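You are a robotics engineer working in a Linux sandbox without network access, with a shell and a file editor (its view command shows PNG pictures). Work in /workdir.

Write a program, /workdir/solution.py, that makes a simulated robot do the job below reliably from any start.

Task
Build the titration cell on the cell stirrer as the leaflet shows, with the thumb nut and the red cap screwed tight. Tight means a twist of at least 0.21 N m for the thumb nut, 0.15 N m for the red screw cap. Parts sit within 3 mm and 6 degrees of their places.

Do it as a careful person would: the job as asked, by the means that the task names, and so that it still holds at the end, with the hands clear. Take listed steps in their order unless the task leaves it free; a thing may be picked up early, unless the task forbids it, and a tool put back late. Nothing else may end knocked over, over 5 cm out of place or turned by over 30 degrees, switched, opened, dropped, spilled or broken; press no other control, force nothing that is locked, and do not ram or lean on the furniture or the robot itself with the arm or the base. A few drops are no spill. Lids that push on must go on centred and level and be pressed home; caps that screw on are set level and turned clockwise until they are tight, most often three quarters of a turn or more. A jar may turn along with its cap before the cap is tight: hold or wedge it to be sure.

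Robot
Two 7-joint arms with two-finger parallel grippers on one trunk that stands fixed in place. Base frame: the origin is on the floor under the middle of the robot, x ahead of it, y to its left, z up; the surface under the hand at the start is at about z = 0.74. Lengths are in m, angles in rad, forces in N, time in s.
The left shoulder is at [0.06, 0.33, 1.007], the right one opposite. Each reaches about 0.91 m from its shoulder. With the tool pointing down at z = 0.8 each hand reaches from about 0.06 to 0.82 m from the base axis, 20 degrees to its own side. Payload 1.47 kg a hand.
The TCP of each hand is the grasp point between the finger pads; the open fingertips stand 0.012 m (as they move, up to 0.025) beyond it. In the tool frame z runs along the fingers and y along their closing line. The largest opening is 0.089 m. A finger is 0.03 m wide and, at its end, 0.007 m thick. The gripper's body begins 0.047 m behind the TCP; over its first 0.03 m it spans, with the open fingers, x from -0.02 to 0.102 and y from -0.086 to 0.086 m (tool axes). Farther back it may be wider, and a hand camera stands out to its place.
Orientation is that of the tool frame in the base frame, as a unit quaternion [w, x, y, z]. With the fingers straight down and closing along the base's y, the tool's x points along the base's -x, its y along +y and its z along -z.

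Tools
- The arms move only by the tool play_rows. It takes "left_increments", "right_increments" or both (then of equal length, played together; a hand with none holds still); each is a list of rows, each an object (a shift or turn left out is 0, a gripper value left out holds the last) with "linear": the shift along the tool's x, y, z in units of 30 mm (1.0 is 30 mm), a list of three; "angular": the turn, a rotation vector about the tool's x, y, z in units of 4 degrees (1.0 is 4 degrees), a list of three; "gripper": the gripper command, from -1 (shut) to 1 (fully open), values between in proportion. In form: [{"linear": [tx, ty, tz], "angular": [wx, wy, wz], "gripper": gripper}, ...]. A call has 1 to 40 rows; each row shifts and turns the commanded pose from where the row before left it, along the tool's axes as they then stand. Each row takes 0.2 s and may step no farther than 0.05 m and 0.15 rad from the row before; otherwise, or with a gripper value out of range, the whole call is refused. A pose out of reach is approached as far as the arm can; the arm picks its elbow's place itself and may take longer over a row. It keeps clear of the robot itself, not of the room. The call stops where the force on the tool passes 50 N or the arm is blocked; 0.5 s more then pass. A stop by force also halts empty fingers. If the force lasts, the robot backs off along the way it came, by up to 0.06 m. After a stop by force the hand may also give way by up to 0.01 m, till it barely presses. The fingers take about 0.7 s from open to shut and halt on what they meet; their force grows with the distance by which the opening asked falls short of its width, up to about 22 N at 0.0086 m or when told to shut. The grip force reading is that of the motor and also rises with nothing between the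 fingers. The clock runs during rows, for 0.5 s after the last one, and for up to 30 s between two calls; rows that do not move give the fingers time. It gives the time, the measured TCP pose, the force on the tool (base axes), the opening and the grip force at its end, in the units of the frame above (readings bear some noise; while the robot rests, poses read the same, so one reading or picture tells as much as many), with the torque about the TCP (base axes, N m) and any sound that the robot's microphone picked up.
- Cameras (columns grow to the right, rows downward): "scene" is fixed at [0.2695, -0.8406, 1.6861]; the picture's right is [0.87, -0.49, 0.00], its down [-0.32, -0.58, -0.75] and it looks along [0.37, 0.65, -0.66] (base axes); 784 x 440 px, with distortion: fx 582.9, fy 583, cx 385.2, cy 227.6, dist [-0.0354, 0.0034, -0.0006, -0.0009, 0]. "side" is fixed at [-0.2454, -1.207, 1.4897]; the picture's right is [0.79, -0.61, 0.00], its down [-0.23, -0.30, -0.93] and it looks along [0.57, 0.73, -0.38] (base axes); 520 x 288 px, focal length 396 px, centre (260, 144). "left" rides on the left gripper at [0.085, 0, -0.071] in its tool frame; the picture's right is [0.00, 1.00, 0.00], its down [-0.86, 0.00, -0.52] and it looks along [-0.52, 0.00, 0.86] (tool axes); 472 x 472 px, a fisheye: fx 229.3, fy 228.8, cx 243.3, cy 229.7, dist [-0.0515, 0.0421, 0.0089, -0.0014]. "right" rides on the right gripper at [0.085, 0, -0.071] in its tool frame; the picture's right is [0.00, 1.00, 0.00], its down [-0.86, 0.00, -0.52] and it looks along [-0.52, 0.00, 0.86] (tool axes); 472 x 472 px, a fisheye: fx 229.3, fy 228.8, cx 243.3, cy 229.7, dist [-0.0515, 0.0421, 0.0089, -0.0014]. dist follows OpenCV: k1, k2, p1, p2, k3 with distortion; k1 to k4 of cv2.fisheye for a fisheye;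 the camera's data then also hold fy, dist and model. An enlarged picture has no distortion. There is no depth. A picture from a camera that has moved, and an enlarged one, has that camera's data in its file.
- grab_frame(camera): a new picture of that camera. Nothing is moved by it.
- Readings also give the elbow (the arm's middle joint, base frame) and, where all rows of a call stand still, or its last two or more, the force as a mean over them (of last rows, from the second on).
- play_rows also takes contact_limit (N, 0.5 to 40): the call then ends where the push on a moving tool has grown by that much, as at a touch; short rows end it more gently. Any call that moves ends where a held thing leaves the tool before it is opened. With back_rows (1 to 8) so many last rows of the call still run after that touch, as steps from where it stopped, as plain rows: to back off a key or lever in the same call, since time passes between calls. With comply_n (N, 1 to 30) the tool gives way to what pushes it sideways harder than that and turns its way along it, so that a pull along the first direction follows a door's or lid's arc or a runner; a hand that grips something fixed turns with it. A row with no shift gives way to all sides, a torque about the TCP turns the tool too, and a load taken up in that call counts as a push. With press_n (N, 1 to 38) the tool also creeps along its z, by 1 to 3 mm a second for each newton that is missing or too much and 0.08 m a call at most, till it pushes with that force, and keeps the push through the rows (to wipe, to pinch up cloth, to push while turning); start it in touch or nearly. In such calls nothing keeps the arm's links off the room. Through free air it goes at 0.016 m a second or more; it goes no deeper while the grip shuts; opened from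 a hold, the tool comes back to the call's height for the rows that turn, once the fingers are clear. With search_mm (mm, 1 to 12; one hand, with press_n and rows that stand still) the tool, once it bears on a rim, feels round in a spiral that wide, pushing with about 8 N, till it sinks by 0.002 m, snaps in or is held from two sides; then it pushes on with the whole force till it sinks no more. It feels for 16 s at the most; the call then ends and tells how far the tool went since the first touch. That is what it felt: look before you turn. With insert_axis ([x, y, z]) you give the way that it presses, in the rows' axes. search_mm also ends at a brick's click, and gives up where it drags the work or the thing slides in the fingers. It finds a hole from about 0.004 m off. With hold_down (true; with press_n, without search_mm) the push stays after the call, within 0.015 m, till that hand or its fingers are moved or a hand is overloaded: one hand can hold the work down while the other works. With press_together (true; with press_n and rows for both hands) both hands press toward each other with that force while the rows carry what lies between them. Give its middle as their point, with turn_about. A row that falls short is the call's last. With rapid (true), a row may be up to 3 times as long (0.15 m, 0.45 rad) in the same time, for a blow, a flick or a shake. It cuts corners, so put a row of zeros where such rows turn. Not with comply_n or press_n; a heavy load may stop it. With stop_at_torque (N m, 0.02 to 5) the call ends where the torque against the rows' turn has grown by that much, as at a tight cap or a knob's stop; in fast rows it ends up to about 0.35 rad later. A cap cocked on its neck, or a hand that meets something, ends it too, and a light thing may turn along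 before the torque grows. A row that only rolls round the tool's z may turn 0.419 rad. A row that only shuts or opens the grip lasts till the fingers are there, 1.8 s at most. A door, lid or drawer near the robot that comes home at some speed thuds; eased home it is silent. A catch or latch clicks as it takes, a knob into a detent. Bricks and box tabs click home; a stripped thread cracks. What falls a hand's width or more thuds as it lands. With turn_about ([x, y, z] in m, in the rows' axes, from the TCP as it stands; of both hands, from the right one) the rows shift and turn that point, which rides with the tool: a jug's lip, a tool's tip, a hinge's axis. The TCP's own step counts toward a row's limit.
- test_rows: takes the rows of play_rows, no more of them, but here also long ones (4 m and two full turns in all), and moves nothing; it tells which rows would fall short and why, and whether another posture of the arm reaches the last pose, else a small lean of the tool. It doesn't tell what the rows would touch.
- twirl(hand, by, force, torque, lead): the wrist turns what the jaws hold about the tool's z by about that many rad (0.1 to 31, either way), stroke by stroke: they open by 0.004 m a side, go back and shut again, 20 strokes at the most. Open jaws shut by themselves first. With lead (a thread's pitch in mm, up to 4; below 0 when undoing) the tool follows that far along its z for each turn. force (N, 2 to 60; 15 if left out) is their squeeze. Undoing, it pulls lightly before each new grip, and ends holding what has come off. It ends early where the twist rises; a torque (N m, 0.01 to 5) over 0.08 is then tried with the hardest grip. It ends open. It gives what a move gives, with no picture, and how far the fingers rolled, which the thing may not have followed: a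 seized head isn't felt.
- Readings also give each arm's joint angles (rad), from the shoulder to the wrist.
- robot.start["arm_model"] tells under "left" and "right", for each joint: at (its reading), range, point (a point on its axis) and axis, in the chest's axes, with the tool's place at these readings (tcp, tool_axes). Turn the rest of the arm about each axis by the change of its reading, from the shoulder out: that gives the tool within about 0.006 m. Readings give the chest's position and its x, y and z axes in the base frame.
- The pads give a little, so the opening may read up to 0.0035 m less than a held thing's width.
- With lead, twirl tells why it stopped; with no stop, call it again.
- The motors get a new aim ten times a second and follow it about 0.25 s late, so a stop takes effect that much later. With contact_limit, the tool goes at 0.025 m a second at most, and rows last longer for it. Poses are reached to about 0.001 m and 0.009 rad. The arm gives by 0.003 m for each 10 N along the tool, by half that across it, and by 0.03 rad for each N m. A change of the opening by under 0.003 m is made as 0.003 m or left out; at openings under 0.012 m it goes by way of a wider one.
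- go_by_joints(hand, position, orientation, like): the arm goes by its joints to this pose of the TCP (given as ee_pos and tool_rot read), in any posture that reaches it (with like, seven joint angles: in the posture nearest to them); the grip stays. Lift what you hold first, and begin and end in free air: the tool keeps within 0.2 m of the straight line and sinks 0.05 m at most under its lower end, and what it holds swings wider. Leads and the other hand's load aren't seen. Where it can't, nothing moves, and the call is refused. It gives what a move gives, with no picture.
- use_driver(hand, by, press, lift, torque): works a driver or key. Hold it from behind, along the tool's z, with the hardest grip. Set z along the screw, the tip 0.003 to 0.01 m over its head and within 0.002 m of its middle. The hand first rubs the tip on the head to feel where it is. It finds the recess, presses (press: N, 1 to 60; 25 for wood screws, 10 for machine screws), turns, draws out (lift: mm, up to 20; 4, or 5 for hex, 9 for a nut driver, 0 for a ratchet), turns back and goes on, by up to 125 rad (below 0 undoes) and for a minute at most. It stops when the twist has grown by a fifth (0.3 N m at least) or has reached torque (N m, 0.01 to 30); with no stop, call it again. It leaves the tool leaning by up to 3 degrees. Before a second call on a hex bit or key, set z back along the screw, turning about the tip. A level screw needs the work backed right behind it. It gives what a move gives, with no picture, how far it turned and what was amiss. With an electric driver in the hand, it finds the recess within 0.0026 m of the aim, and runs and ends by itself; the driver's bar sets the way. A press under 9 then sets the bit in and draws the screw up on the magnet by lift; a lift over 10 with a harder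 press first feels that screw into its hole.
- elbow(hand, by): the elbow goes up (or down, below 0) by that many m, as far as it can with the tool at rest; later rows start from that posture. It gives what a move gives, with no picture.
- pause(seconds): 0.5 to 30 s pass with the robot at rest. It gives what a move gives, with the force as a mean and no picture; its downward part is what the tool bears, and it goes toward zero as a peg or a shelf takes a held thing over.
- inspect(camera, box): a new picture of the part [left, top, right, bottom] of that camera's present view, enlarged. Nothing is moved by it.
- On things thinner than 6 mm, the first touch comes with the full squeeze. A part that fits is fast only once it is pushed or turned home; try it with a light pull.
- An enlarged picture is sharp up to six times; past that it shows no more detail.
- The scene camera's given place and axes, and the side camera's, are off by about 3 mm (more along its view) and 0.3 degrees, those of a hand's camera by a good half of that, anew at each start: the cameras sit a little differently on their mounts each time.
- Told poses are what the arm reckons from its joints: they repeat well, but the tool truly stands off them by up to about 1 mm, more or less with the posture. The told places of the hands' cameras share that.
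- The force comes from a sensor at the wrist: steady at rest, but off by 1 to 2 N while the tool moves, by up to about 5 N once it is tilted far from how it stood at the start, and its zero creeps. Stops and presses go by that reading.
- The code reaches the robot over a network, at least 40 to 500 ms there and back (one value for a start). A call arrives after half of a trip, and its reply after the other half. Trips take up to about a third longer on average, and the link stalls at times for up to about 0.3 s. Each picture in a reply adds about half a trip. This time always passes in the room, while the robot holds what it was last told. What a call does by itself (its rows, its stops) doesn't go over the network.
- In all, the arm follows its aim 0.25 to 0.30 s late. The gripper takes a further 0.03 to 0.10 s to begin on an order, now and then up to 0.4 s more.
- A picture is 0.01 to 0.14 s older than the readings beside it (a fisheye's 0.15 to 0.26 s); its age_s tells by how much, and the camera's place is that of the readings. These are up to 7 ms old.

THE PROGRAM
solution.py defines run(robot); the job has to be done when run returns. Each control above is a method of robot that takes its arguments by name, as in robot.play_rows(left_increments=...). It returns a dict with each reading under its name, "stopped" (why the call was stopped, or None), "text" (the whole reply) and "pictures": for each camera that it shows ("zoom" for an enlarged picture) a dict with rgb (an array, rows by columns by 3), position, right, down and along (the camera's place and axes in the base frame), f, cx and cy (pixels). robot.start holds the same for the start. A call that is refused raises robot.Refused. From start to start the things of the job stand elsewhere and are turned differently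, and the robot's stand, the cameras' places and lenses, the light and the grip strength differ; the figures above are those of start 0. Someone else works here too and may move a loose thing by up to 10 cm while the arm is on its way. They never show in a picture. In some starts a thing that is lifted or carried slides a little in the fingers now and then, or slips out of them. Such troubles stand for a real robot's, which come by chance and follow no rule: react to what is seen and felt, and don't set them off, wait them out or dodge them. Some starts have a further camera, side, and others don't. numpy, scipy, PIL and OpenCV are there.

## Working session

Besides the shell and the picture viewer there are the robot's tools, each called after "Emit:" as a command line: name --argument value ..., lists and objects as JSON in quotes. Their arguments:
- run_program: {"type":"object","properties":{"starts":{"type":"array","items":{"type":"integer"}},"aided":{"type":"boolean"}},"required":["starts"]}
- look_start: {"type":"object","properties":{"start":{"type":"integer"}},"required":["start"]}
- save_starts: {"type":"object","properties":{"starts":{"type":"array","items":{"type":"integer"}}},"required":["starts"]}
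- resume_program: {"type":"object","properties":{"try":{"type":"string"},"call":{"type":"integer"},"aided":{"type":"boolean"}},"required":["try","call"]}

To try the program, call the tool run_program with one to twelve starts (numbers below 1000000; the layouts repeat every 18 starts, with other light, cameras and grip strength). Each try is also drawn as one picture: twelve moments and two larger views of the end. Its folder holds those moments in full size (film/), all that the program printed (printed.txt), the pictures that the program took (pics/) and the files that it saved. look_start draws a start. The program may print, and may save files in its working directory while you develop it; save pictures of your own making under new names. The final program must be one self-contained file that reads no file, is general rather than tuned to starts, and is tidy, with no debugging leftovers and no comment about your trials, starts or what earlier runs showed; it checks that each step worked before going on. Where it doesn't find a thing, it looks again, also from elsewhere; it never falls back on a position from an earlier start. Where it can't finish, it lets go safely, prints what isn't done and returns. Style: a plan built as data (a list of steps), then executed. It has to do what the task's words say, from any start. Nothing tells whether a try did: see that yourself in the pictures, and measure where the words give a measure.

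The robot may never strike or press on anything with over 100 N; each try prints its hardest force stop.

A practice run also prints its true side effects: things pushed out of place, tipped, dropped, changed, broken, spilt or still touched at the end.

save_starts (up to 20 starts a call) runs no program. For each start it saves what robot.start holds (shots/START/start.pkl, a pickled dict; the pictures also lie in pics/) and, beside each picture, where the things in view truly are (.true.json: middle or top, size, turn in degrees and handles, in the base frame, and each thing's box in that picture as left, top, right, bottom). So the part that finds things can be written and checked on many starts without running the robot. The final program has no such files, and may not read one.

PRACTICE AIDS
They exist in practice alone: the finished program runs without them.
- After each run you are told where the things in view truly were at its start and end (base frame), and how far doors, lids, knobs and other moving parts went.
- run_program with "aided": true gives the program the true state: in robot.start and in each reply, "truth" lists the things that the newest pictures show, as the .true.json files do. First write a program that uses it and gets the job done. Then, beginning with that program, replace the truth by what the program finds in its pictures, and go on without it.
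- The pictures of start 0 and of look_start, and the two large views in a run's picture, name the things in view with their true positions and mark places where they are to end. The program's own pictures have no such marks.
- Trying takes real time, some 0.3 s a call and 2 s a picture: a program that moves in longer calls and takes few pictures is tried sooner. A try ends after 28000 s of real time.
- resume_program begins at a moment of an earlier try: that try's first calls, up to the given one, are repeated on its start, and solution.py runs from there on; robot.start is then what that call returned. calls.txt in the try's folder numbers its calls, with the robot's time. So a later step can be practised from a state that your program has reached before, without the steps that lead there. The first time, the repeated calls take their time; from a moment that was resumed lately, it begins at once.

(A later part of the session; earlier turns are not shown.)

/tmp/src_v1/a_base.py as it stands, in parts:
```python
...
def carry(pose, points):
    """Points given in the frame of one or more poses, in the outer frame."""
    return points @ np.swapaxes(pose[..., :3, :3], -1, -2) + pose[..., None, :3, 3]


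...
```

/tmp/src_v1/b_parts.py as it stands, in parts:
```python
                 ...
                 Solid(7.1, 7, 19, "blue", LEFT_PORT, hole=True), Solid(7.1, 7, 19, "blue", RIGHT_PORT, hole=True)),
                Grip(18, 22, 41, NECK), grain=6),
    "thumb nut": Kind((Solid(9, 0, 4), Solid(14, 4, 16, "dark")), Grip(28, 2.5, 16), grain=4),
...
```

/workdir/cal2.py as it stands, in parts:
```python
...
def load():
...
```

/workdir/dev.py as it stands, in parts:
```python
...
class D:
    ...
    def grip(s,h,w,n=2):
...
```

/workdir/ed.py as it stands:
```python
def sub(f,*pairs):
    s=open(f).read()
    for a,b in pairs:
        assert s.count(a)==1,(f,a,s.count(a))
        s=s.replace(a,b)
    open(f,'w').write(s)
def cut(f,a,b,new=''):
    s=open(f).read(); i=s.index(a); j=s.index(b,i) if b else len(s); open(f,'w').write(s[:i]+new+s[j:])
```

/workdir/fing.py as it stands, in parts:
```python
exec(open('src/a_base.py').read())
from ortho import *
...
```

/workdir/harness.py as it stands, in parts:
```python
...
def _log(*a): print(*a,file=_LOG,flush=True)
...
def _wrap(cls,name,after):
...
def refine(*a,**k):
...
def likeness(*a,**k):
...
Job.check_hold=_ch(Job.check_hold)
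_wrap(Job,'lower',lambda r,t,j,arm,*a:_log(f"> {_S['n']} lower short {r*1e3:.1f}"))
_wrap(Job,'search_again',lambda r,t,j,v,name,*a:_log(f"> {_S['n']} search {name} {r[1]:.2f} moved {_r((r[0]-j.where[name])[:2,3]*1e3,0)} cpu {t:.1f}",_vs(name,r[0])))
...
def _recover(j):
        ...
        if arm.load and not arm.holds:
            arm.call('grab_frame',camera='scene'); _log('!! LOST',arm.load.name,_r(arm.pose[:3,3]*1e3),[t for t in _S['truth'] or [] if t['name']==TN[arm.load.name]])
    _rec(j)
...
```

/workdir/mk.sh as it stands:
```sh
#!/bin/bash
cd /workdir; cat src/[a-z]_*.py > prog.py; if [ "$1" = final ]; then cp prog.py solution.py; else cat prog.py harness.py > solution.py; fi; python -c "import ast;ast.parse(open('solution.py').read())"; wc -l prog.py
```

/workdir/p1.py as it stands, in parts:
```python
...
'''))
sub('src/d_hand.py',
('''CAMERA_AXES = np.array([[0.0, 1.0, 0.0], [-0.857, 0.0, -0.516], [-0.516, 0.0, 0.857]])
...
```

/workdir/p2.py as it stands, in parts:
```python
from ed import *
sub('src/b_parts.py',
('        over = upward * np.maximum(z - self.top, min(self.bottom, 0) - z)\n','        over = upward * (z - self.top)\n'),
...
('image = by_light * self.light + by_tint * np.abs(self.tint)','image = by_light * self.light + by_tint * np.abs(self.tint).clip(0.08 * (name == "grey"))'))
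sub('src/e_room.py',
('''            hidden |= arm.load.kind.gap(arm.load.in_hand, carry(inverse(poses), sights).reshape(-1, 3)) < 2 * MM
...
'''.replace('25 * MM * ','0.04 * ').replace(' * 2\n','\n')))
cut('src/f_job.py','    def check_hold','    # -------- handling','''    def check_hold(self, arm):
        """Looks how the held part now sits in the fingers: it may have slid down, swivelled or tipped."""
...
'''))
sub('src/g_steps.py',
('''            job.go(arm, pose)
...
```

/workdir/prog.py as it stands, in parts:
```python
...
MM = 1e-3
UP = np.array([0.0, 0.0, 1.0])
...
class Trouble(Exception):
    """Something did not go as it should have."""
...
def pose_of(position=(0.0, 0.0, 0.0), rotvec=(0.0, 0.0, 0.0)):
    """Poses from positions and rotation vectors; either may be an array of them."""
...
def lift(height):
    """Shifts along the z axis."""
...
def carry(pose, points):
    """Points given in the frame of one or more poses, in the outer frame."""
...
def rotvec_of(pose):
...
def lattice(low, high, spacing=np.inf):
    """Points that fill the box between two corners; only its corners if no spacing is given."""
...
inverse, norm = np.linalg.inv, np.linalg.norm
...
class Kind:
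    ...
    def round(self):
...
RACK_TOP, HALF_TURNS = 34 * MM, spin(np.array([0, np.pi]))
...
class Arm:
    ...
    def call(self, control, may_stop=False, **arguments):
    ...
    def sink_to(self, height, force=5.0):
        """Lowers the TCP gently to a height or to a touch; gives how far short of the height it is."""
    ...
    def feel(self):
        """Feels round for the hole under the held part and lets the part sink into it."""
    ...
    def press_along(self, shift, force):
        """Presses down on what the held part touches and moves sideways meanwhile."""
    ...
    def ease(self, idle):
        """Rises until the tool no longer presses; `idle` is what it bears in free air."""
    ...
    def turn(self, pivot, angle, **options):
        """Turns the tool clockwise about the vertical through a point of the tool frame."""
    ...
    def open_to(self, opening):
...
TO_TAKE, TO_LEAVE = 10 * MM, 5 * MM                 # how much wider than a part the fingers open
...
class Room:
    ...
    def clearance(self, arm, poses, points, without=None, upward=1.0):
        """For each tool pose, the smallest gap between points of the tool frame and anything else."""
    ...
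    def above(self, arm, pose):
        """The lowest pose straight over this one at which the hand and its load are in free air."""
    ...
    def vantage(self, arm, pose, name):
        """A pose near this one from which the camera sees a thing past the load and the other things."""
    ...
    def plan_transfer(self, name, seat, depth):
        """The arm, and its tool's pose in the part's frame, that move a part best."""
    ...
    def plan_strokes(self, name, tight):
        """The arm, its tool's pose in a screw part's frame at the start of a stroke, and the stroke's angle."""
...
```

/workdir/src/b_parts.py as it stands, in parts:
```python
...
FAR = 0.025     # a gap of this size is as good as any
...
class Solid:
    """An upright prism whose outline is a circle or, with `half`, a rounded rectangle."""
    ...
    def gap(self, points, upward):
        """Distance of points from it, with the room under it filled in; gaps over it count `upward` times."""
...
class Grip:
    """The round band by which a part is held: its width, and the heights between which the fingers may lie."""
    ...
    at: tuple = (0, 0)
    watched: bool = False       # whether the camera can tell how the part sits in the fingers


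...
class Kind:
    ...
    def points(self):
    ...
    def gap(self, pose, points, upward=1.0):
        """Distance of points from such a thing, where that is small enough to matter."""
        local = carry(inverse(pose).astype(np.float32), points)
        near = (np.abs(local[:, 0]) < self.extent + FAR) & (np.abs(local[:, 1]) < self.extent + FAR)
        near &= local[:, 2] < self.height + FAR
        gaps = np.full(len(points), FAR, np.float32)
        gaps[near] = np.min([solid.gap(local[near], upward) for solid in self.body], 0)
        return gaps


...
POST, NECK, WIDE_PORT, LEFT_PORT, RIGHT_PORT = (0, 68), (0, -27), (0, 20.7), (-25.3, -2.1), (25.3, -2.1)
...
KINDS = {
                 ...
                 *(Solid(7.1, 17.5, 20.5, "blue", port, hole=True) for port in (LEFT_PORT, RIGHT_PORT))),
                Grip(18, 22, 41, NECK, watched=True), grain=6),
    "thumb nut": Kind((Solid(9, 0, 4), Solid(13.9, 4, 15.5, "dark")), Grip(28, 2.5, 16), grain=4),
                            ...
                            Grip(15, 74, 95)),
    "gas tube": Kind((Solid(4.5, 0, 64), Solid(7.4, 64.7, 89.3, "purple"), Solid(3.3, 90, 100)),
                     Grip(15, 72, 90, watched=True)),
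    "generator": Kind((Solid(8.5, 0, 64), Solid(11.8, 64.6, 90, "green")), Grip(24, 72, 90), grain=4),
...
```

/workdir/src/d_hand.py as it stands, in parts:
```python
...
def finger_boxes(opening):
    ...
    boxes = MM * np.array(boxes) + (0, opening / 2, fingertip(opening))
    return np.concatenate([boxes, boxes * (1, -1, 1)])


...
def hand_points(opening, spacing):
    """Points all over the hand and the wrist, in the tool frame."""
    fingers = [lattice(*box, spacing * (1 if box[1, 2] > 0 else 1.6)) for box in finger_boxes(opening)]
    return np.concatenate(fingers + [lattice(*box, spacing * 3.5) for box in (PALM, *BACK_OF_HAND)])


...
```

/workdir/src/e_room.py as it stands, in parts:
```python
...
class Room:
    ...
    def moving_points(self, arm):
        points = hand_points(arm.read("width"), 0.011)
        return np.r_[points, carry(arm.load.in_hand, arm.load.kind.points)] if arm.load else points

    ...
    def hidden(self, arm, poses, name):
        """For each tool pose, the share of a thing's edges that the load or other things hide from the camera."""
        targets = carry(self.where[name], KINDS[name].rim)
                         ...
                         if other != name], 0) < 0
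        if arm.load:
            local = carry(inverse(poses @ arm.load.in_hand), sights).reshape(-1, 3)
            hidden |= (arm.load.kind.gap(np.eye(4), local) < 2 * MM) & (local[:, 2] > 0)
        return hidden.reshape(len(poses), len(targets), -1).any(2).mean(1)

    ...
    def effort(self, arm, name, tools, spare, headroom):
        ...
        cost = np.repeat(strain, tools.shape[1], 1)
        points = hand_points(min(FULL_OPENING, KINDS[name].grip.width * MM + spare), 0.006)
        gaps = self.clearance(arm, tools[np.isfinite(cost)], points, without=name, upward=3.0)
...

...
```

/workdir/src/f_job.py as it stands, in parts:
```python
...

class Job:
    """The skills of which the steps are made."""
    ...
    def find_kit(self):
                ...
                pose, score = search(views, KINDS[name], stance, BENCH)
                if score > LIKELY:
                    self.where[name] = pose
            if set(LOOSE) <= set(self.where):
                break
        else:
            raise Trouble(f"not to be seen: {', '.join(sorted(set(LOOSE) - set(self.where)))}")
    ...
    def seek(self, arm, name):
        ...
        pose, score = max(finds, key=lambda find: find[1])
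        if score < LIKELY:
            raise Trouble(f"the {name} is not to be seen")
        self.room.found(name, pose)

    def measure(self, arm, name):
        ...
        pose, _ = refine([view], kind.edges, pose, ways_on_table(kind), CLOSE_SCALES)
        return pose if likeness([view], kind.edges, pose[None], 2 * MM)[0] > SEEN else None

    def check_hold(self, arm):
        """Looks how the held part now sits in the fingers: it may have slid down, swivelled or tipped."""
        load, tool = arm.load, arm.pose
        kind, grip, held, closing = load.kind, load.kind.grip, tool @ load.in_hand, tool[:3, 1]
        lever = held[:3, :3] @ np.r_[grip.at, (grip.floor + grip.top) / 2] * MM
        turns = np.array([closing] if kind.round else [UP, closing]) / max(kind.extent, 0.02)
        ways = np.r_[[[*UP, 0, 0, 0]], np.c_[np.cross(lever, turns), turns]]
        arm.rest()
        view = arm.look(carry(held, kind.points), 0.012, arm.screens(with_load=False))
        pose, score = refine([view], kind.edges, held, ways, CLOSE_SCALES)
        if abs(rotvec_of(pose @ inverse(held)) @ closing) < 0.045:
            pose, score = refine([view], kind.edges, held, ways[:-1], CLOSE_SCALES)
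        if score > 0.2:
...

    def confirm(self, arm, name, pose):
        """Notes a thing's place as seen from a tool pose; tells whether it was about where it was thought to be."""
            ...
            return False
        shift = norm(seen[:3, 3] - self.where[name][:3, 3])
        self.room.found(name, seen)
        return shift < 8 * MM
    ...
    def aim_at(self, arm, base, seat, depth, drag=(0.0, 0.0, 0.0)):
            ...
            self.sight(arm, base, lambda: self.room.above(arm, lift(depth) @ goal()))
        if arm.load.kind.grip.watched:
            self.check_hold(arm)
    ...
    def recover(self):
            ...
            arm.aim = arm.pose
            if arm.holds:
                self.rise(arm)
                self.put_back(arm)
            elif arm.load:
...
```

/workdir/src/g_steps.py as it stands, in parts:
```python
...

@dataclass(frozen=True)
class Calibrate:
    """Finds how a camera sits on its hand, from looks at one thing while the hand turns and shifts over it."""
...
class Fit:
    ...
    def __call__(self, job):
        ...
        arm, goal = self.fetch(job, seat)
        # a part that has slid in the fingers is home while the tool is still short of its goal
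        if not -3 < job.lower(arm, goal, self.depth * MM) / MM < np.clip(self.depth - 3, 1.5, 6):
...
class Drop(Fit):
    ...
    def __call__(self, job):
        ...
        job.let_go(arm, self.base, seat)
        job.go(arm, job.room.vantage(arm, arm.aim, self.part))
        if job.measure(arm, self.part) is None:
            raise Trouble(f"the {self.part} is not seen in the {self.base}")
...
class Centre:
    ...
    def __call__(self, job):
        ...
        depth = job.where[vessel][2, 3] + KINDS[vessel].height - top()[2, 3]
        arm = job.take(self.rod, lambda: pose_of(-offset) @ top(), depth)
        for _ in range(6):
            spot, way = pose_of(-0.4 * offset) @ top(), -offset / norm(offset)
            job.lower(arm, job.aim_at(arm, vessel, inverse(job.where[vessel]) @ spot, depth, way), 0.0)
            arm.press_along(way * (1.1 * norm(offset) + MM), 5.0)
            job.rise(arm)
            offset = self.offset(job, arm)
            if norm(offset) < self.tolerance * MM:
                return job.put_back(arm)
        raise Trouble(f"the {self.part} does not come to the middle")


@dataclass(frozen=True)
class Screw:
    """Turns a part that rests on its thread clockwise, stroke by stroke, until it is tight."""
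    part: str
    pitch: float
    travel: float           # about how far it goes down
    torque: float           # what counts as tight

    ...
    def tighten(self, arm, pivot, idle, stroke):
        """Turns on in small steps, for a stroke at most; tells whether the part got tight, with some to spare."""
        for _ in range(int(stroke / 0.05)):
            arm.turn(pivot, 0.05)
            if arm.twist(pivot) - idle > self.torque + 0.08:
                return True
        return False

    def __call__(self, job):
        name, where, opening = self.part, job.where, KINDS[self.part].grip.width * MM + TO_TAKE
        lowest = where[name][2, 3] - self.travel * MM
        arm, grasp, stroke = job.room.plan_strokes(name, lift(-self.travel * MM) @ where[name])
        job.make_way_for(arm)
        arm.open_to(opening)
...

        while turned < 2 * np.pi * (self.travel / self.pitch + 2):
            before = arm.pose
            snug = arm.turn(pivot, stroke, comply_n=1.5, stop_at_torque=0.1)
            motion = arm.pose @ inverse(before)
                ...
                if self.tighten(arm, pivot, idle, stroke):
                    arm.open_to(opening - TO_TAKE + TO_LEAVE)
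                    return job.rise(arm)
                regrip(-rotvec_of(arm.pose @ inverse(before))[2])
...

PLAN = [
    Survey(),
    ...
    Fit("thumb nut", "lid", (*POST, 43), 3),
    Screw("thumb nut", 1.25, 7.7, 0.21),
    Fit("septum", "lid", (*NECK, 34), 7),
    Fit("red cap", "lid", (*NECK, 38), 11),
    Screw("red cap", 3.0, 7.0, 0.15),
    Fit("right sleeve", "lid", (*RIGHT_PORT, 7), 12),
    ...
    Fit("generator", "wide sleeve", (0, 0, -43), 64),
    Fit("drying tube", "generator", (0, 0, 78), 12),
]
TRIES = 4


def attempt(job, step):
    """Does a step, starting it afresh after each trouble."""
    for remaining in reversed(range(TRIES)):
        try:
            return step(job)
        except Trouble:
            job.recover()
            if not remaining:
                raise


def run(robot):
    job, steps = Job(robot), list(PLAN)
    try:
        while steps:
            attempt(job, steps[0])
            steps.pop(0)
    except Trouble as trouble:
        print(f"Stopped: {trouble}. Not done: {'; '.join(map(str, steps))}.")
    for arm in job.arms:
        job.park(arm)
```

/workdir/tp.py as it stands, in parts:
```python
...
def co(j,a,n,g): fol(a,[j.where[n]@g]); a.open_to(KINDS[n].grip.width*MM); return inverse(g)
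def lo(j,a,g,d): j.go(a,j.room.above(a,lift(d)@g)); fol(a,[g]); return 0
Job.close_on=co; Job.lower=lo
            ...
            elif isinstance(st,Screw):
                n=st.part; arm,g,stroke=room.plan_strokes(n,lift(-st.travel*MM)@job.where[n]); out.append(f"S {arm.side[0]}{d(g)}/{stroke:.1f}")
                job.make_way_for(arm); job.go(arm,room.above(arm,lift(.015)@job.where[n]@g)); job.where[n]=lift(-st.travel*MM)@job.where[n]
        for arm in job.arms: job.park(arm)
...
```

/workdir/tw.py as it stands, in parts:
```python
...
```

```bash
cd /workdir && python tw.py 030 130; python ev.py 030 | cut -c1-220 | head -90
```

```text
030_start18  s -1 s -0 s -0 s 1 s -0 s -0 s 1 s -1 s 0 s 1 s 1 s 1 s 1 s 0 s -1 s 1 S! 0 7 2 14 22 20 27 34
030_start18  s 0 s 0 s -0 s 0 s 0 s 0 s -1 S! -0 26
030_start20  s -2 s 0 s 0 s 0 s 0 s 0 s -1 s 0 s 0 s -1 s -2 s -1 s -1 s 0 s -1 s 0 s -2 S! 0 5 9 6 12 13 22 20 24 24 26 42
030_start20  s 0 s 0 s -0 s -1 s 1 s -0 S! -0 22 22 18 16 19 29
030_start23  s 0 s 2 s 1 s 0 s 2 s 3 s 1 s 1 s -1 s -1 s 0 s 1 s -0 s 1 s -0 s 1 s -0 s 1 s 0 S! 1 18 25 27 41
030_start23  s -1 s 0 s -0 s 0 s 0 s 0 s 1 S! 0 48
030_start26  s -1 s -2 s -1 s -2 s -3 s -2 s -0 s -1 s -2 s -3 s -2 s -1 s -3 s -3 s -2 s -3 S! -3 7 7 13 14 17 11 7 1 18 21 29
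030_start26  s -2 s -3 s -3 s -2 s -3 s -2 s -2 S! -3 11 11 14 16 28
030_start27  s 0 s 0 s -1 s -1 s 0 s 1 s 1 s -0 s 0 s 0 s -0 s -1 s 0 s -0 s 1 s -0 S! -0 12 13 20 22 28 33
030_start27  s 1 s 1 s 2 s 2 s 1 s 1 s 1 S! 1 8 15 18 13 12 8 22 25
030_start28  s -0 s -0 s -1 s -0 s -1 s -1 s -1 s -1 s 0 s -1 s -1 s -1 s -1 s -1 s -1 s -1 S! -1 7 14 12 17 25 27 28
030_start28  s -1 s -1 s -2 s -1 s -1 s -0 s -1 S! -1 22 19 16 12 9 14 13 25
030_start29  s 0 s 0 s -1 s -0 s 0 s -1 s 0 s -0 s 1 s 1 s 1 s 1 s -0 s 0 s 0 s -0 S! -2 9 11 9 19 24 25 32
030_start29  s -0 s -2 s -1 s -2 s -1 s -2 S! -1 33
030_start30  s -0 s -0 s -1 s -0 s 0 s -0 s -0 s -1 s 0 s 0 s -0 s -1 s -0 s -1 s -0 s 0 S! -0 10 8 14 14 21 24 20 13 11 6 -3 10 23 28 35
030_start30  s 2 s 1 s 1 s 1 s -0 s 2 s 1 S! 1 27
030_start32  s -1 s -1 s -2 s -2 s -1 s -3 s -2 s -2 s -3 s -2 s -3 s -3 s -3 s -3 s -3 s -3 S! -3 6 8 8 14 12 19 23 20 35
030_start32  s -4 s -3 s -4 s -3 s -5 s -4 S! -4 19
030_start33 s -2 s -2 s -2 s -1 s -0 s 2 s -2 s -0 s -0 s -0 s -0 s 1 s 2 s 1 s -0 s 1 s 1 s 2 s 1 S! -0 11 16 16 23 27 21 19 12 14 5 14 24 29
030_start33  s 4 s 4 s 4 s 4 s 5 s 4 s 4 S! 4 37
030_start35 ! 7 7 6 6 5 5 6 5 3 3 5 4 3 5 3 5 3 5 5 5 5 5 4 2 1 4 5 6 6 6 6 6 7 6 7 8 8 7 6 8 8 7 4 S! 5 18 24 25 27 22 17 15 1 19 28 29 32 39
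030_start35  s 3 s 3 s 3 s 3 s 3 s 4 s 3 S! 4 14 26 31
# 030_start18 nut/cap calls [103, 52] cam [[0.0, -0.1, -0.1], [-0.1, -0.7, -0.6]] off ['[0.0, -4.2]', '[0.1, -2.7]', '[1.1, -1.4]', '[1.3, -0.4]']
   !! TROUBLE 96 the fingers did not close on the disc
   > 101 search disc 0.81 moved [-94.0, -4.0] cpu 0.0 err [1.3, 0.4, 0.0] tilt 0
   114 fit the disc call 9 hold [0.5, 0.5, 2.0] tilt 0
   185 hold gas tube was [-0.4, 0.2, -1.4] tilt 0/1 fit 0.51 [-0.3, 0.3, -1.3] tilt 0/1 head 41 w 14.7
   > 192 lower short -1.3
   > 237 lower short -1.4
   389 t feel fit the septum call
   !! TROUBLE 607 the generator slipped out of the fingers
   Traceback (most recent call last):
# 030_start20 nut/cap calls [113, 54] cam [[0.5, -0.3, -1.2], [-1.6, 0.8, 0.4]] off ['[-0.6, 0.1]']
# 030_start23 nut/cap calls [115, 52] cam [[-0.7, -0.3, -0.2], [-2.9, 0.1, 4.6]] off ['[0.2, 2.1]', '[1.1, 1.7]', '[1.5, 1.2]', '[1.4, 1.1]', '[1.6, 0.7]', '[1.4, 0.5]']
   > 245 lower short -1.4
   427 fit the red cap cal hold [0.8, 0.4, -3.0] tilt 0
   > 430 lower short -2.9
# 030_start26 nut/cap calls [107, 57] cam [[-0.2, 0.4, -0.8], [0.4, -0.2, 1.6]] off ['[-0.5, 0.1]']
   !! TROUBLE 126 the fingers did not close on the lid
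   > 131 search lid 0.61 moved [-6.0, -48.0] cpu 0.1 err [1.7, 1.2, 0.0] tilt 0 yaw 0.4
# 030_start27 nut/cap calls [103, 60] cam [[-0.3, 2.2, 2.0], [-0.6, 0.2, -0.7]] off ['[-3.5, 2.8]', '[-0.8, 2.2]', '[-0.2, 1.7]', '[0.1, 1.5]']
   152 hold gas tube was [1.4, -0.7, -0.1] tilt 0/1 fit 0.51 [1.4, -0.7, -0.2] tilt 0/1 head 21 w 14.7
   370 t feel fit the septum call
   398 t feel fit the red cap cal
# 030_start28 nut/cap calls [103, 59] cam [[0.1, 0.2, 1.9], [-2.5, 1.0, 2.6]] off ['[4.4, 5.5]', '[2.9, 2.8]', '[2.7, 2.3]', '[1.9, 2.0]', '[1.0, 1.6]', '[1.0, 1.5]', '[0.7, 1.2]']
   > 293 lower short -1.6
# 030_start29 nut/cap calls [104, 48] cam [[-1.7, 1.0, 1.5], [-0.7, 0.3, 0.3]] off ['[-1.5, -0.5]', '[0.7, 0.3]']
   330 t feel fit the septum call
   > 333 lower short -1.3
# 030_start30 nut/cap calls [111, 53] cam [[3.6, 0.9, -1.8], [0.3, 1.8, -0.4]] off ['[-1.1, -0.2]']
   129 fit the lid call 11 hold [1.9, -3.0, 12.1] tilt 6
   131 hold lid was [3.3, -4.7, 4.5] tilt 0/6 yaw 7.4 fit 0.27 [-0.1, 0.0, -0.5] tilt 5/6 yaw -0.6 head 16 w 16.4
   > 135 lower short 2.6
   295 t feel fit the septum call
# 030_start31 nut/cap calls [] cam [[-0.0, 2.4, 0.4], [-2.5, -0.6, 1.2]] off []
   !! TROUBLE 98 the fingers did not close on the disc
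   > 103 search disc 0.78 moved [23.0, -46.0] cpu 0.0 err [0.7, -1.3, 0.0] tilt 0
   !! TROUBLE 109 a finger met something beside the disc
   !! TROUBLE 120 a finger met something beside the disc
   !! TROUBLE 131 a finger met something beside the disc
# 030_start32 nut/cap calls [105, 48] cam [[1.2, 0.8, 0.7], [2.1, -1.2, -3.1]] off ['[-1.0, 1.3]', '[0.5, 0.8]']
   152 hold gas tube was [0.3, -0.1, -1.5] tilt 0/0 fit 0.53 [0.4, -0.1, -1.3] tilt 0/0 head 70 w 14.8
   173 fit the lid call 15 hold [-2.0, -0.6, 0.2] tilt 0
   175 hold lid was [-1.9, -1.6, 0.7] tilt 0/0 yaw 0.2 fit 0.35 [-2.0, -1.3, -2.4] tilt 3/0 yaw 0.4 head -74 w 18.0
   > 180 lower short -3.2
   !! TROUBLE 180 the lid does not go in
   183 hold lid was [-1.3, -0.6, -2.9] tilt 0/0 yaw 0.5 fit 0.34 [-1.2, -1.2, -1.6] tilt 0/0 yaw 1.2 head -74 w 18.0
   > 188 lower short -2.1
   > 213 lower short -1.8
   365 t feel fit the septum call
   > 565 lower short -1.6
# 030_start33 nut/cap calls [144, 52] cam [[-0.6, 0.6, -0.1], [0.7, -0.4, -0.6]] off ['[-4.8, 2.5]', '[0.4, 1.6]', '[0.2, 0.4]']
   > 138 lower short -3.3
   145 centre the disc cal hold [-0.6, 1.4, -3.0] tilt 1
   147 centre the disc cal hold [-0.6, 1.4, -3.0] tilt 1
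   151 centre the disc cal hold [-0.4, 0.8, -3.0] tilt 0
   153 hold gas tube was [-0.5, 0.6, -3.1] tilt 0/0 fit 0.62 [-0.5, 0.7, 2.4] tilt 0/0 head 11 w 14.8
   > 157 lower short 2.1
   164 centre the disc cal hold [-0.2, 0.5, 2.3] tilt 1
   166 centre the disc cal hold [-0.2, 0.5, 2.3] tilt 1
   171 centre the disc cal hold [0.3, 0.9, 2.6] tilt 0
   173 hold gas tube was [0.1, 0.9, 2.6] tilt 0/0 fit 0.62 [0.1, 0.9, -2.3] tilt 0/0 head 90 w 14.8
   > 178 lower short -2.5
   !! TROUBLE 518 a finger met something beside the left sleeve
   !! TROUBLE 597 the lid is not to be seen
   !! TROUBLE 648 the lid is not to be seen
   !! TROUBLE 719 the lid is not to be seen
   730 t feel fit the gas tube ca
   !! TROUBLE 763 the lid is not to be seen
   773 t feel fit the gas tube ca
   > 774 lower short 19.6
   778 fit the gas tube ca hold [4.3, 1.6, -9.8] tilt 10
   780 hold gas tube was [4.4, 1.4, -9.7] tilt 0/10 fit 0.73 [4.4, 1.4, -9.6] tilt 0/10 head 41 w 14.8
   783 t feel fit the gas tube ca
   > 784 lower short 14.8
   788 fit the gas tube ca hold [7.0, 5.7, -13.2] tilt 17
   790 hold gas tube was [7.0, 5.5, -14.2] tilt 0/17 fit 0.73 [8.2, 6.5, -17.7] tilt 3/17 head 41 w 14.8
   794 t feel fit the gas tube ca
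   > 795 lower short -3.7
   > 811 search rack 0.88 moved [-5.0, -5.0] cpu 0.5 err [0.4, 0.8, -0.0] tilt 0 yaw -0.2
   > SEEK gas tube [700.4, -260.6, 744.0] err [-110.6, -95.6, 10.0] tilt 87
   > 821 search rack 0.88 moved [-1.0, 0.0] cpu 0.5 err [-0.2, 0.8, -0.0] tilt 0 yaw -0.2
   > SEEK gas tube [699.7, -260.6, 744.0] err [-111.3, -95.6, 10.0] tilt 87
   > 831 search rack 0.88 moved [0.0, -0.0] cpu 0.4 err [0.0, 0.6, -0.0] tilt 0 yaw -0.2
   > SEEK gas tube [700.0, -260.9, 744.0] err [-111.0, -95.9, 10.0] tilt 87
   > 841 search rack 0.89 moved [0.0, -0.0] cpu 0.5 err [0.0, 0.6, -0.0] tilt 0 yaw -0.2
   > SEEK gas tube [700.0, -260.9, 744.0] err [-111.0, -95.9, 10.0] tilt 87
   > 851 search rack 0.89 moved [-0.0, 0.0] cpu 0.4 err [-0.2, 0.8, -0.0] tilt 0 yaw -0.1
   > SEEK gas tube [699.8, -260.6, 744.0] err [-111.2, -95.6, 10.0] tilt 87
   !! TROUBLE 851 the gas tube does not stay where it is seen
   > 864 search rack 0.88 moved [0.0, 0.0] cpu 0.4 err [-0.2, 0.8, -0.0] tilt 0 yaw -0.2
   > SEEK gas tube [699.7, -260.6, 744.0] err [-111.3, -95.6, 10.0] tilt 87
```

```bash
cd /workdir && cp -r src /tmp/src_030 && cat > /tmp/e.py <<'E'
import sys; sys.path.insert(0,'/workdir')
from ed import *
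sub('src/b_parts.py',
 ('''    watched: bool = False       # whether the camera can tell how the part sits in the fingers
''',''),
 ('Grip(18, 22, 41, NECK, watched=True)','Grip(18, 22, 41, NECK)'),
 ('''Solid(3.3, 90, 100)),
                     Grip(15, 72, 90, watched=True)),''','''Solid(3.3, 90, 100)),
                     Grip(15, 72, 90)),'''))
sub('src/d_hand.py',
 ('''    return np.concatenate([boxes, boxes * (1, -1, 1)])''','''    return np.sort(np.concatenate([boxes, boxes * (1, -1, 1)]), axis=1)'''),
 ('''    """Points all over the hand and the wrist, in the tool frame."""
    fingers = [lattice(*box, spacing * (1 if box[1, 2] > 0 else 1.6)) for box in finger_boxes(opening)]
    return np.concatenate(fingers + [lattice(*box, spacing * 3.5) for box in (PALM, *BACK_OF_HAND)])
''','''    """Points on those faces of the hand and the wrist that may look down, sparser toward the back."""
    faces = []
    for low, high in (*finger_boxes(opening), PALM, *BACK_OF_HAND):
        step = spacing * max(1.0, (PALM[1, 2] - high[2]) / 0.03 + 1) * np.array([1, 1, 1.6])
        faces += [lattice((*low[:2], high[2]), high, step), lattice(low, (low[0], *high[1:]), step)]
    return np.concatenate(faces)
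'''))
sub('src/e_room.py',
 ('hand_points(arm.read("width"), 0.011)','hand_points(arm.read("width"), 0.009)'),
 ('MM + spare), 0.006)','MM + spare), 0.0045)'),
 ('''the share of a thing's edges that the load or other things hide from the camera."""''','''the share of a thing's edges that the fingers, the load or other things hide."""'''),
 ('''        if arm.load:
            local = carry(inverse(poses @ arm.load.in_hand), sights).reshape(-1, 3)
''','''        local = carry(inverse(poses), sights).reshape(-1, 3)
        for low, high in finger_boxes(arm.read("width")):
            hidden |= ((local > low - MM) & (local < high + MM)).all(1)
        if arm.load:
            local = carry(inverse(arm.load.in_hand), local)
'''))
cut('src/f_job.py','    def check_hold','    def confirm','''    def check_hold(self, arm):
        """Looks whether the held part has swivelled in the fingers, and if so notes how it now sits."""
        kind, held = arm.load.kind, arm.pose @ arm.load.in_hand
        lever = held[:3, :3] @ np.r_[kind.grip.at, 0] * MM
        ways = np.array([[*UP, 0, 0, 0], np.r_[np.cross(lever, UP), UP] / kind.extent])
        arm.rest()
        view = arm.look(carry(held, kind.points), 0.012, arm.screens(with_load=False))
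        pose, score = refine([view], kind.edges, held, ways, CLOSE_SCALES)
        if score > SEEN / 2 and norm(rotvec_of(pose @ inverse(held))) > 0.02:
            arm.load.in_hand = inverse(arm.pose) @ pose

''')
sub('src/f_job.py',
 ('if arm.load.kind.grip.watched:','if not arm.load.kind.round:'),
 ('''        if score < LIKELY:
            raise Trouble(f"the {name} is not to be seen")
        self.room.found(name, pose)
''','''        if score > LIKELY:
            self.room.found(name, pose)
        elif score < SEEN / 2 or apart(name, pose, self.where[name]) > 8 * MM:
            raise Trouble(f"the {name} is not to be seen")
'''),
 ('''        return pose if likeness([view], kind.edges, pose[None], 2 * MM)[0] > SEEN else None
''','''        seen = likeness([view], kind.edges, pose[None], 2 * MM)[0] > SEEN
        return pose if seen and norm((pose - self.where[name])[:3, 3]) < 12 * MM else None
'''),
 ('''        shift = norm(seen[:3, 3] - self.where[name][:3, 3])
''','''        shift = apart(name, seen, self.where[name])
'''),
 ('''class Job:''','''def apart(name, first, second):
    """How far two poses of a thing are apart, at those of its edges where that is the most."""
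    return norm(carry(first - second, KINDS[name].rim), axis=1).max()


class Job:'''))
E
python /tmp/e.py; grep -n "def lower" -A 32 src/f_job.py
```

```text
219:    def lower(self, arm, goal, depth):
220-        """Lowers the held part until it bears, into a hole if `depth` is given; checks that it got all the way."""
221-        self.go(arm, self.room.above(arm, lift(depth) @ goal))
222-        idle = arm.read("wrist_force")[2]
223-        short = arm.sink_to(goal[2, 3] - 4 * MM) - 4 * MM
224-        if depth and short > 1.5 * MM and arm.load.kind.round:
225-            arm.feel()
226-            short = arm.sink_to(goal[2, 3] - 4 * MM) - 4 * MM
227-        arm.ease(idle)
228-        return short
229-
230-    def let_go(self, arm, support, seat):
231-        """Leaves the held part at a seat on its support: opens the fingers a little and draws them straight up."""
232-        load, arm.load = arm.load, None
233-        self.where[load.name] = self.room.frame(support) @ seat
234-        if support:
235-            self.room.on[load.name] = support
236-        arm.open_to(load.kind.grip.width * MM + TO_LEAVE)
237-        self.rise(arm)
238-
239-    def put_back(self, arm):
240-        load = arm.load
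241-        depth = RACK_TOP - load.origin[2, 3] if load.support == "rack" else 0.0
242-        for _ in range(3):
243-            short = self.lower(arm, self.aim_at(arm, load.support, load.origin, depth), depth)
244-            if -3 * MM < short < 7 * MM:
245-                break
246-            self.rise(arm)
247-        self.let_go(arm, load.support, load.origin)
248-
249-    def recover(self):
250-        """Leaves both hands empty and in free air."""
251-        for arm in self.arms:
```

```bash
cd /workdir && cat > /tmp/e.py <<'E'
import sys; sys.path.insert(0,'/workdir')
from ed import *
cut('src/f_job.py','    def lower(','    def let_go','''    def lower(self, arm, goal, depth):
        """Lowers the held part until it bears, into a hole if `depth` is given; tells whether it is home.

        A part that has slid in the fingers is home while the tool is a little short of its goal, or past it.
        """
        def sink():
            return arm.sink_to(goal[2, 3] - 8 * MM) - 8 * MM

        self.go(arm, self.room.above(arm, lift(depth) @ goal))
        idle = arm.read("wrist_force")[2]
        short = sink()
        if depth and short > 1.5 * MM and arm.load.kind.round:
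            arm.feel()
            short = sink()
        arm.ease(idle)
        return -5 * MM < short < np.clip((depth or np.inf) - 3 * MM, 1.5 * MM, 6 * MM)

''')
cut('src/f_job.py','    def put_back(','    def recover','''    def check_seat(self, arm, name, tolerance):
        """Looks, if need be from several heights, whether a part is where it was left."""
        for height in (0.0, 0.05, 0.05):
            self.go(arm, self.room.vantage(arm, lift(height) @ arm.aim, name))
            pose = self.measure(arm, name)
            if pose is not None and apart(name, pose, self.where[name]) < tolerance:
                return
        raise Trouble(f"the {name} is not seen in its place")

    def put_back(self, arm):
        load = arm.load
        depth = RACK_TOP - load.origin[2, 3] if load.support == "rack" else 0.0
        for _ in range(3):
            self.rise(arm)
            if self.lower(arm, self.aim_at(arm, load.support, load.origin, depth), depth):
                break
        self.let_go(arm, load.support, load.origin)

''')
sub('src/f_job.py',('''            if arm.holds:
                self.rise(arm)
''','''            if arm.holds:
'''))
cut('src/g_steps.py','        # a part that has slid','@dataclass(frozen=True)\nclass Drop','''        if not job.lower(arm, goal, self.depth * MM):
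            raise Trouble(f"the {self.part} does not go in")
        job.let_go(arm, self.base, seat)
        job.check_seat(arm, self.part, 4 * MM)


''')
cut('src/g_steps.py','''        job.go(arm, job.room.vantage(arm, arm.aim, self.part))
        if job.measure''','@dataclass(frozen=True)\nclass Centre','''        job.check_seat(arm, self.part, np.inf)


''')
cut('src/g_steps.py','        arm = job.take(self.rod','@dataclass(frozen=True)\nclass Screw','''        arm = job.take(self.rod, lambda: pose_of(-offset) @ top(), depth)
        slack = 2.5 * MM        # how far the rod goes before the part follows
        for tolerance in MM * np.linspace(self.tolerance, 1.6 * self.tolerance, 7):
            spot, way = pose_of(-0.4 * offset) @ top(), -offset / norm(offset)
            job.lower(arm, job.aim_at(arm, vessel, inverse(job.where[vessel]) @ spot, depth, way), 0.0)
            arm.press_along(way * (norm(offset) + slack), 5.0)
            job.rise(arm)
            offset = self.offset(job, arm)
            if norm(offset) < tolerance:
                return job.put_back(arm)
            slack = np.clip(slack - 0.7 * offset @ way, MM, 6 * MM)
        raise Trouble(f"the {self.part} does not come to the middle")


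''')
sub('src/g_steps.py',
 ('''    travel: float           # about how far it goes down
''','''    seat: float             # about the height of its foot in its base's frame, when it is tight
'''),
 ('''        """Turns on in small steps, for a stroke at most; tells whether the part got tight, with some to spare."""
        for _ in range(int(stroke / 0.05)):
            arm.turn(pivot, 0.05)
            if arm.twist(pivot) - idle > self.torque + 0.08:
                return True
        return False
''','''        """Turns on in small steps while the part resists; tells whether it got tight, with some to spare."""
        for count in range(int(min(stroke, 0.8) / 0.05)):
            arm.turn(pivot, 0.05)
            twist = arm.twist(pivot) - idle
            if twist > self.torque + 0.08:
                return True
            if count > 4 and twist < 0.06:
                break
        return False
'''),
 ('''        lowest = where[name][2, 3] - self.travel * MM
        arm, grasp, stroke = job.room.plan_strokes(name, lift(-self.travel * MM) @ where[name])
''','''        lowest = where[job.room.on[name]][2, 3] + self.seat * MM
        travel = where[name][2, 3] - lowest
        arm, grasp, stroke = job.room.plan_strokes(name, lift(-travel) @ where[name])
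'''),
 ('(self.travel / self.pitch + 2)','(travel / MM / self.pitch + 2)'),
 ('stop_at_torque=0.1)','stop_at_torque=0.12)'),
 ('''                    arm.open_to(opening - TO_TAKE + TO_LEAVE)
''','''                    if where[name][2, 3] - lowest > 4 * MM:
                        raise Trouble(f"the {name} binds before it is down")
                    arm.open_to(opening - TO_TAKE + TO_LEAVE)
'''),
 ('Screw("thumb nut", 1.25, 7.7, 0.21)','Screw("thumb nut", 1.25, 35.3, 0.21)'),
 ('Screw("red cap", 3.0, 7.0, 0.15)','Screw("red cap", 3.0, 31.0, 0.15)'))
cut('src/g_steps.py','TRIES = 4',None,'''TRIES = 4
DISPENSABLE = (Calibrate, Centre)       # the steps after one of these can be done without it


def attempt(job, step):
    """Does a step, starting it afresh after each trouble; tells whether it got done."""
    troubles = []
    for _ in range(TRIES):
        try:
            if troubles:
                job.recover()
            step(job)
            return True
        except Trouble as trouble:
            troubles.append(trouble)
    print(f"Could not {step}: {troubles[-1]}.")
    return False


def run(robot):
    job = Job(robot)
    for index, step in enumerate(PLAN):
        if not attempt(job, step):
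            attempt(job, Withdraw())
            if not isinstance(step, DISPENSABLE):
                print(f"Not done: {'; '.join(map(str, PLAN[index:]))}.")
                return
''')
sub('src/g_steps.py',('''PLAN = [''','''class Withdraw:
    """Leaves the hands empty and clear of the work."""

    def __str__(self):
        return "take the hands away"

    def __call__(self, job):
        job.recover()
        for arm in job.arms:
            job.park(arm)


PLAN = ['''),('''(0, 0, 78), 12),
''','''(0, 0, 78), 12),
    Withdraw(),
'''))
sub('harness.py',("arm.call('grab_frame',camera='scene')","arm.robot.grab_frame(camera='scene')"),
 ('''_wrap(Job,'lower',lambda r,t,j,arm,*a:_log(f"> {_S['n']} lower short {r*1e3:.1f}"))''','''_wrap(Arm,'sink_to',lambda r,t,*a:_S.__setitem__('short',r-0.008))
_wrap(Job,'lower',lambda r,t,j,arm,*a:_log(f"> {_S['n']} lower short {_S['short']*1e3:.1f}",r))'''))
sub('tp.py',('fol(a,[g]); return 0','fol(a,[g]); return True'),("lift(-st.travel*MM)@job.where[n]); out","lift(-7*MM)@job.where[n]); out"),("job.where[n]=lift(-st.travel*MM)@job.where[n]","job.where[n]=lift(-7*MM)@job.where[n]"))
E
python /tmp/e.py; ./mk.sh; (python tp.py 0,1,2,3,4,5,6,7,8 > /tmp/a.txt 2>&1 & python tp.py 9,10,11,12,13,14,15,16,17 > /tmp/b.txt 2>&1; wait); cat /tmp/a.txt /tmp/b.txt
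```

```text
1300 prog.py
Still running in the background as job /tmp/bash_jobs.1000/4958743f469c (pid 6582).
```

```bash
cat /tmp/a.txt /tmp/b.txt; cd /workdir; python - <<'E'
exec(open('prog.py').read())
print(len(hand_points(0.03,0.0045)),len(hand_points(0.03,0.009)))
E
```

```text
0 gl l15:1|di r0:3|ga r15:1|li l0h180:1|th r0:1|S r0/2.3|se r10:2|re l0:1|S l0/2.3|ri r5:2|le r15:3|wi r5:3|bl r25:2|ga r10:1|ge r20:3|dr r10:1
1 gl r5:1|di l0:3|ga r10:1|li l10h170:1|th l15:1|S r0/2.3|se r10:3|re l10:1|S l15/2.3|ri r5:2|le l20:3|wi r5:3|bl l35:2|ga r10:1|ge r15:2|dr r10:1
2 gl l0:0|di l0:2|ga r0:1|li l0h0:1|th r5:1|S l10/2.1|se r5:2|re r0:1|S l0/2.3|ri r5:2|le r0:2|wi r0:2|bl r5:1|ga r0:1|ge r5:2|dr r5:1
3 gl l15:1|di l15:4|ga r15:2|li l15h30:2|th l30:2|S r35/1.6|se r5:2|re r10:1|S r15/2.1|ri r15:3|le r15:3|wi r15:3|bl r20:2|ga r20:2|ge l35:3|dr r20:1
9 gl l0:0|di r0:3|ga r10:2|li l15h-70:2|th l0:1|S r0/2.3|se r10:3|re r15:1|S l0/2.3|ri r5:2|le l10:2|wi l5:2|bl l25:2|ga r10:1|ge r10:2|dr r10:1
10 gl l0:0|di l0:2|ga r15:2|li l0h0:1|th l10:1|S l0/2.3|se r10:3|re l15:1|S l0/2.3|ri r15:3|le r5:2|wi r20:3|bl r15:2|ga r25:2|ge l0:1|dr r15:1
11 gl r0:0|di r0:2|ga r5:1|li l0h180:1|th l15:1|S r0/2.3|se r5:2|re r0:1|S l0/2.3|ri r0:2|le r5:2|wi r0:2|bl r20:2|ga r0:1|ge r5:2|dr r5:1
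12 gl r0:0|di r0:2|ga r5:1|li l20h-120:2|th r0:1|S r0/2.3|se r5:2|re r5:1|S r15/2.1|ri r5:2|le r5:2|wi r0:2|bl r10:2|ga r5:1|ge r5:2|dr r0:0
1529 539
```

```bash
cd /workdir; cat > /tmp/t.py <<'E'
import sys; sys.argv=['x']; sys.path.insert(0,'/workdir')
exec(open('/workdir/tp.py').read().split("if __name__")[0])
import pickle
M=pickle.load(open('runs/030_start31/meta.pkl','rb'))
m=M[-1]
job=Job(Fake(31)); out=[]
job.where.update(m['where']); job.room.on.update(m['on'])
print({k:(v[:3,3]*1e3).round().tolist() for k,v in job.where.items() if k in('disc','stirrer','glass')})
t=time.process_time()
arm,g=job.room.plan_transfer('disc',job.where['glass']@lift(.053),.048)
T=job.where['disc']@g
print(out,time.process_time()-t,np.degrees(np.arctan2(T[1,0],T[0,0])))
P=hand_points(.03,.002)
print(job.room.clearance(arm,T[None],P,without='disc'))
import cProfile; cProfile.run("job.room.plan_transfer('disc',job.where['glass']@lift(.053),.048)",sort='tottime')
E
python /tmp/t.py | head -24; grep "plan disc" runs/030_start31/log.txt
```

```text
{'stirrer': [485.0, -9.0, 740.0], 'disc': [486.0, 73.0, 740.0], 'glass': [485.0, -9.0, 782.0]}
['di l10:5'] 9.875479287000001 -90.00000000000001
[0.00326926]
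         76203 function calls in 18.220 seconds

   Ordered by: internal time

   ncalls  tottime  percall  cumtime  percall filename:lineno(function)
      492   12.418    0.025   12.419    0.025 <string>:50(carry)
       68    2.783    0.041   17.452    0.257 <string>:164(gap)
      164    2.210    0.013    2.210    0.013 <string>:110(gap)
        4    0.182    0.046   17.768    4.442 <string>:624(clearance)
      372    0.087    0.000    0.087    0.000 {method 'reduce' of 'numpy.ufunc' objects}
       68    0.075    0.001    0.076    0.001 numeric.py:324(full)
      858    0.056    0.000    0.107    0.000 <string>:26(pose_of)
       60    0.055    0.001    0.209    0.003 <string>:384(forward)
        4    0.044    0.011    0.391    0.098 <string>:393(solve)
      128    0.041    0.000    0.061    0.000 _linalg.py:557(inv)
       56    0.029    0.001    0.049    0.001 <string>:55(rotvec_of)
       56    0.025    0.000    0.026    0.000 _linalg.py:382(solve)
      432    0.015    0.000    0.016    0.000 function_base.py:26(linspace)
     1031    0.013    0.000    0.013    0.000 {built-in method numpy.zeros}
       56    0.013    0.000    0.013    0.000 _linalg.py:2380(det)
        4    0.012    0.003   18.218    4.554 <string>:721(effort)
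> plan disc right cost 2.3 lean 0 head 50 p[0.0, 0.0, 28.0] cpu 2.0
> plan disc right cost 2.3 lean 0 head 50 p[0.0, 0.0, 28.0] cpu 2.0
> plan disc right cost 3.6 lean 0 head 70 p[0.0, 0.0, 28.0] cpu 2.3
> plan disc right cost 4.2 lean 0 head 70 p[0.0, 0.0, 28.0] cpu 2.3
> plan disc right cost 4.1 lean 0 head 70 p[0.0, 0.0, 28.0] cpu 2.1
```

```bash
cd /workdir; cat /tmp/a.txt /tmp/b.txt | tail -12; pkill -f tp.py; python - <<'E'
import sys; sys.path.insert(0,'/workdir')
from ed import *
sub('src/b_parts.py',('''        local = carry(inverse(pose).astype(np.float32), points)
        near = (np.abs(local[:, 0]) < self.extent + FAR) & (np.abs(local[:, 1]) < self.extent + FAR)
        near &= local[:, 2] < self.height + FAR
        gaps = np.full(len(points), FAR, np.float32)
        gaps[near] = np.min([solid.gap(local[near], upward) for solid in self.body], 0)
        return gaps
''','''        corners = carry(pose, self.points)
        (low_x, low_y, _), (high_x, high_y, high_z) = corners.min(0) - FAR, corners.max(0) + FAR
        x, y, z = points.T
        near = np.flatnonzero((x > low_x) & (x < high_x) & (y > low_y) & (y < high_y) & (z < high_z))
        local = carry(inverse(pose).astype(np.float32), points[near])
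        gaps = np.full(len(points), FAR, np.float32)
        gaps[near] = np.min([solid.gap(local, upward) for solid in self.body], 0)
        return gaps
'''))
sub('src/a_base.py',('np.swapaxes(pose[..., :3, :3], -1, -2) +','np.swapaxes(pose[..., :3, :3], -1, -2).copy() +'))
E
./mk.sh; python /tmp/t.py | head -16
```

```text
0 gl l15:1|di r0:3|ga r15:1|li l0h180:1|th r0:1|S r0/2.3|se r10:2|re l0:1|S l0/2.3|ri r5:2|le r15:3|wi r5:3|bl r25:2|ga r10:1|ge r20:3|dr r10:1
1 gl r5:1|di l0:3|ga r10:1|li l10h170:1|th l15:1|S r0/2.3|se r10:3|re l10:1|S l15/2.3|ri r5:2|le l20:3|wi r5:3|bl l35:2|ga r10:1|ge r15:2|dr r10:1
2 gl l0:0|di l0:2|ga r0:1|li l0h0:1|th r5:1|S l10/2.1|se r5:2|re r0:1|S l0/2.3|ri r5:2|le r0:2|wi r0:2|bl r5:1|ga r0:1|ge r5:2|dr r5:1
3 gl l15:1|di l15:4|ga r15:2|li l15h30:2|th l30:2|S r35/1.6|se r5:2|re r10:1|S r15/2.1|ri r15:3|le r15:3|wi r15:3|bl r20:2|ga r20:2|ge l35:3|dr r20:1
9 gl l0:0|di r0:3|ga r10:2|li l15h-70:2|th l0:1|S r0/2.3|se r10:3|re r15:1|S l0/2.3|ri r5:2|le l10:2|wi l5:2|bl l25:2|ga r10:1|ge r10:2|dr r10:1
10 gl l0:0|di l0:2|ga r15:2|li l0h0:1|th l10:1|S l0/2.3|se r10:3|re l15:1|S l0/2.3|ri r15:3|le r5:2|wi r20:3|bl r15:2|ga r25:2|ge l0:1|dr r15:1
11 gl r0:0|di r0:2|ga r5:1|li l0h180:1|th l15:1|S r0/2.3|se r5:2|re r0:1|S l0/2.3|ri r0:2|le r5:2|wi r0:2|bl r20:2|ga r0:1|ge r5:2|dr r5:1
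12 gl r0:0|di r0:2|ga r5:1|li l20h-120:2|th r0:1|S r0/2.3|se r5:2|re r5:1|S r15/2.1|ri r5:2|le r5:2|wi r0:2|bl r10:2|ga r5:1|ge r5:2|dr r0:0
1302 prog.py
{'stirrer': [485.0, -9.0, 740.0], 'disc': [486.0, 73.0, 740.0], 'glass': [485.0, -9.0, 782.0]}
['di l10:5'] 2.4202608089999997 -90.00000000000001
[0.00326926]
         78395 function calls in 1.670 seconds

   Ordered by: internal time

   ncalls  tottime  percall  cumtime  percall filename:lineno(function)
       68    0.618    0.009    1.310    0.019 <string>:164(gap)
      164    0.527    0.003    0.527    0.003 <string>:110(gap)
      560    0.128    0.000    0.133    0.000 <string>:50(carry)
        4    0.115    0.029    1.473    0.368 <string>:626(clearance)
      508    0.048    0.000    0.048    0.000 {method 'reduce' of 'numpy.ufunc' objects}
       60    0.027    0.000    0.089    0.001 <string>:386(forward)
       68    0.025    0.000    0.025    0.000 numeric.py:324(full)
      858    0.023    0.000    0.037    0.000 <string>:26(pose_of)
```

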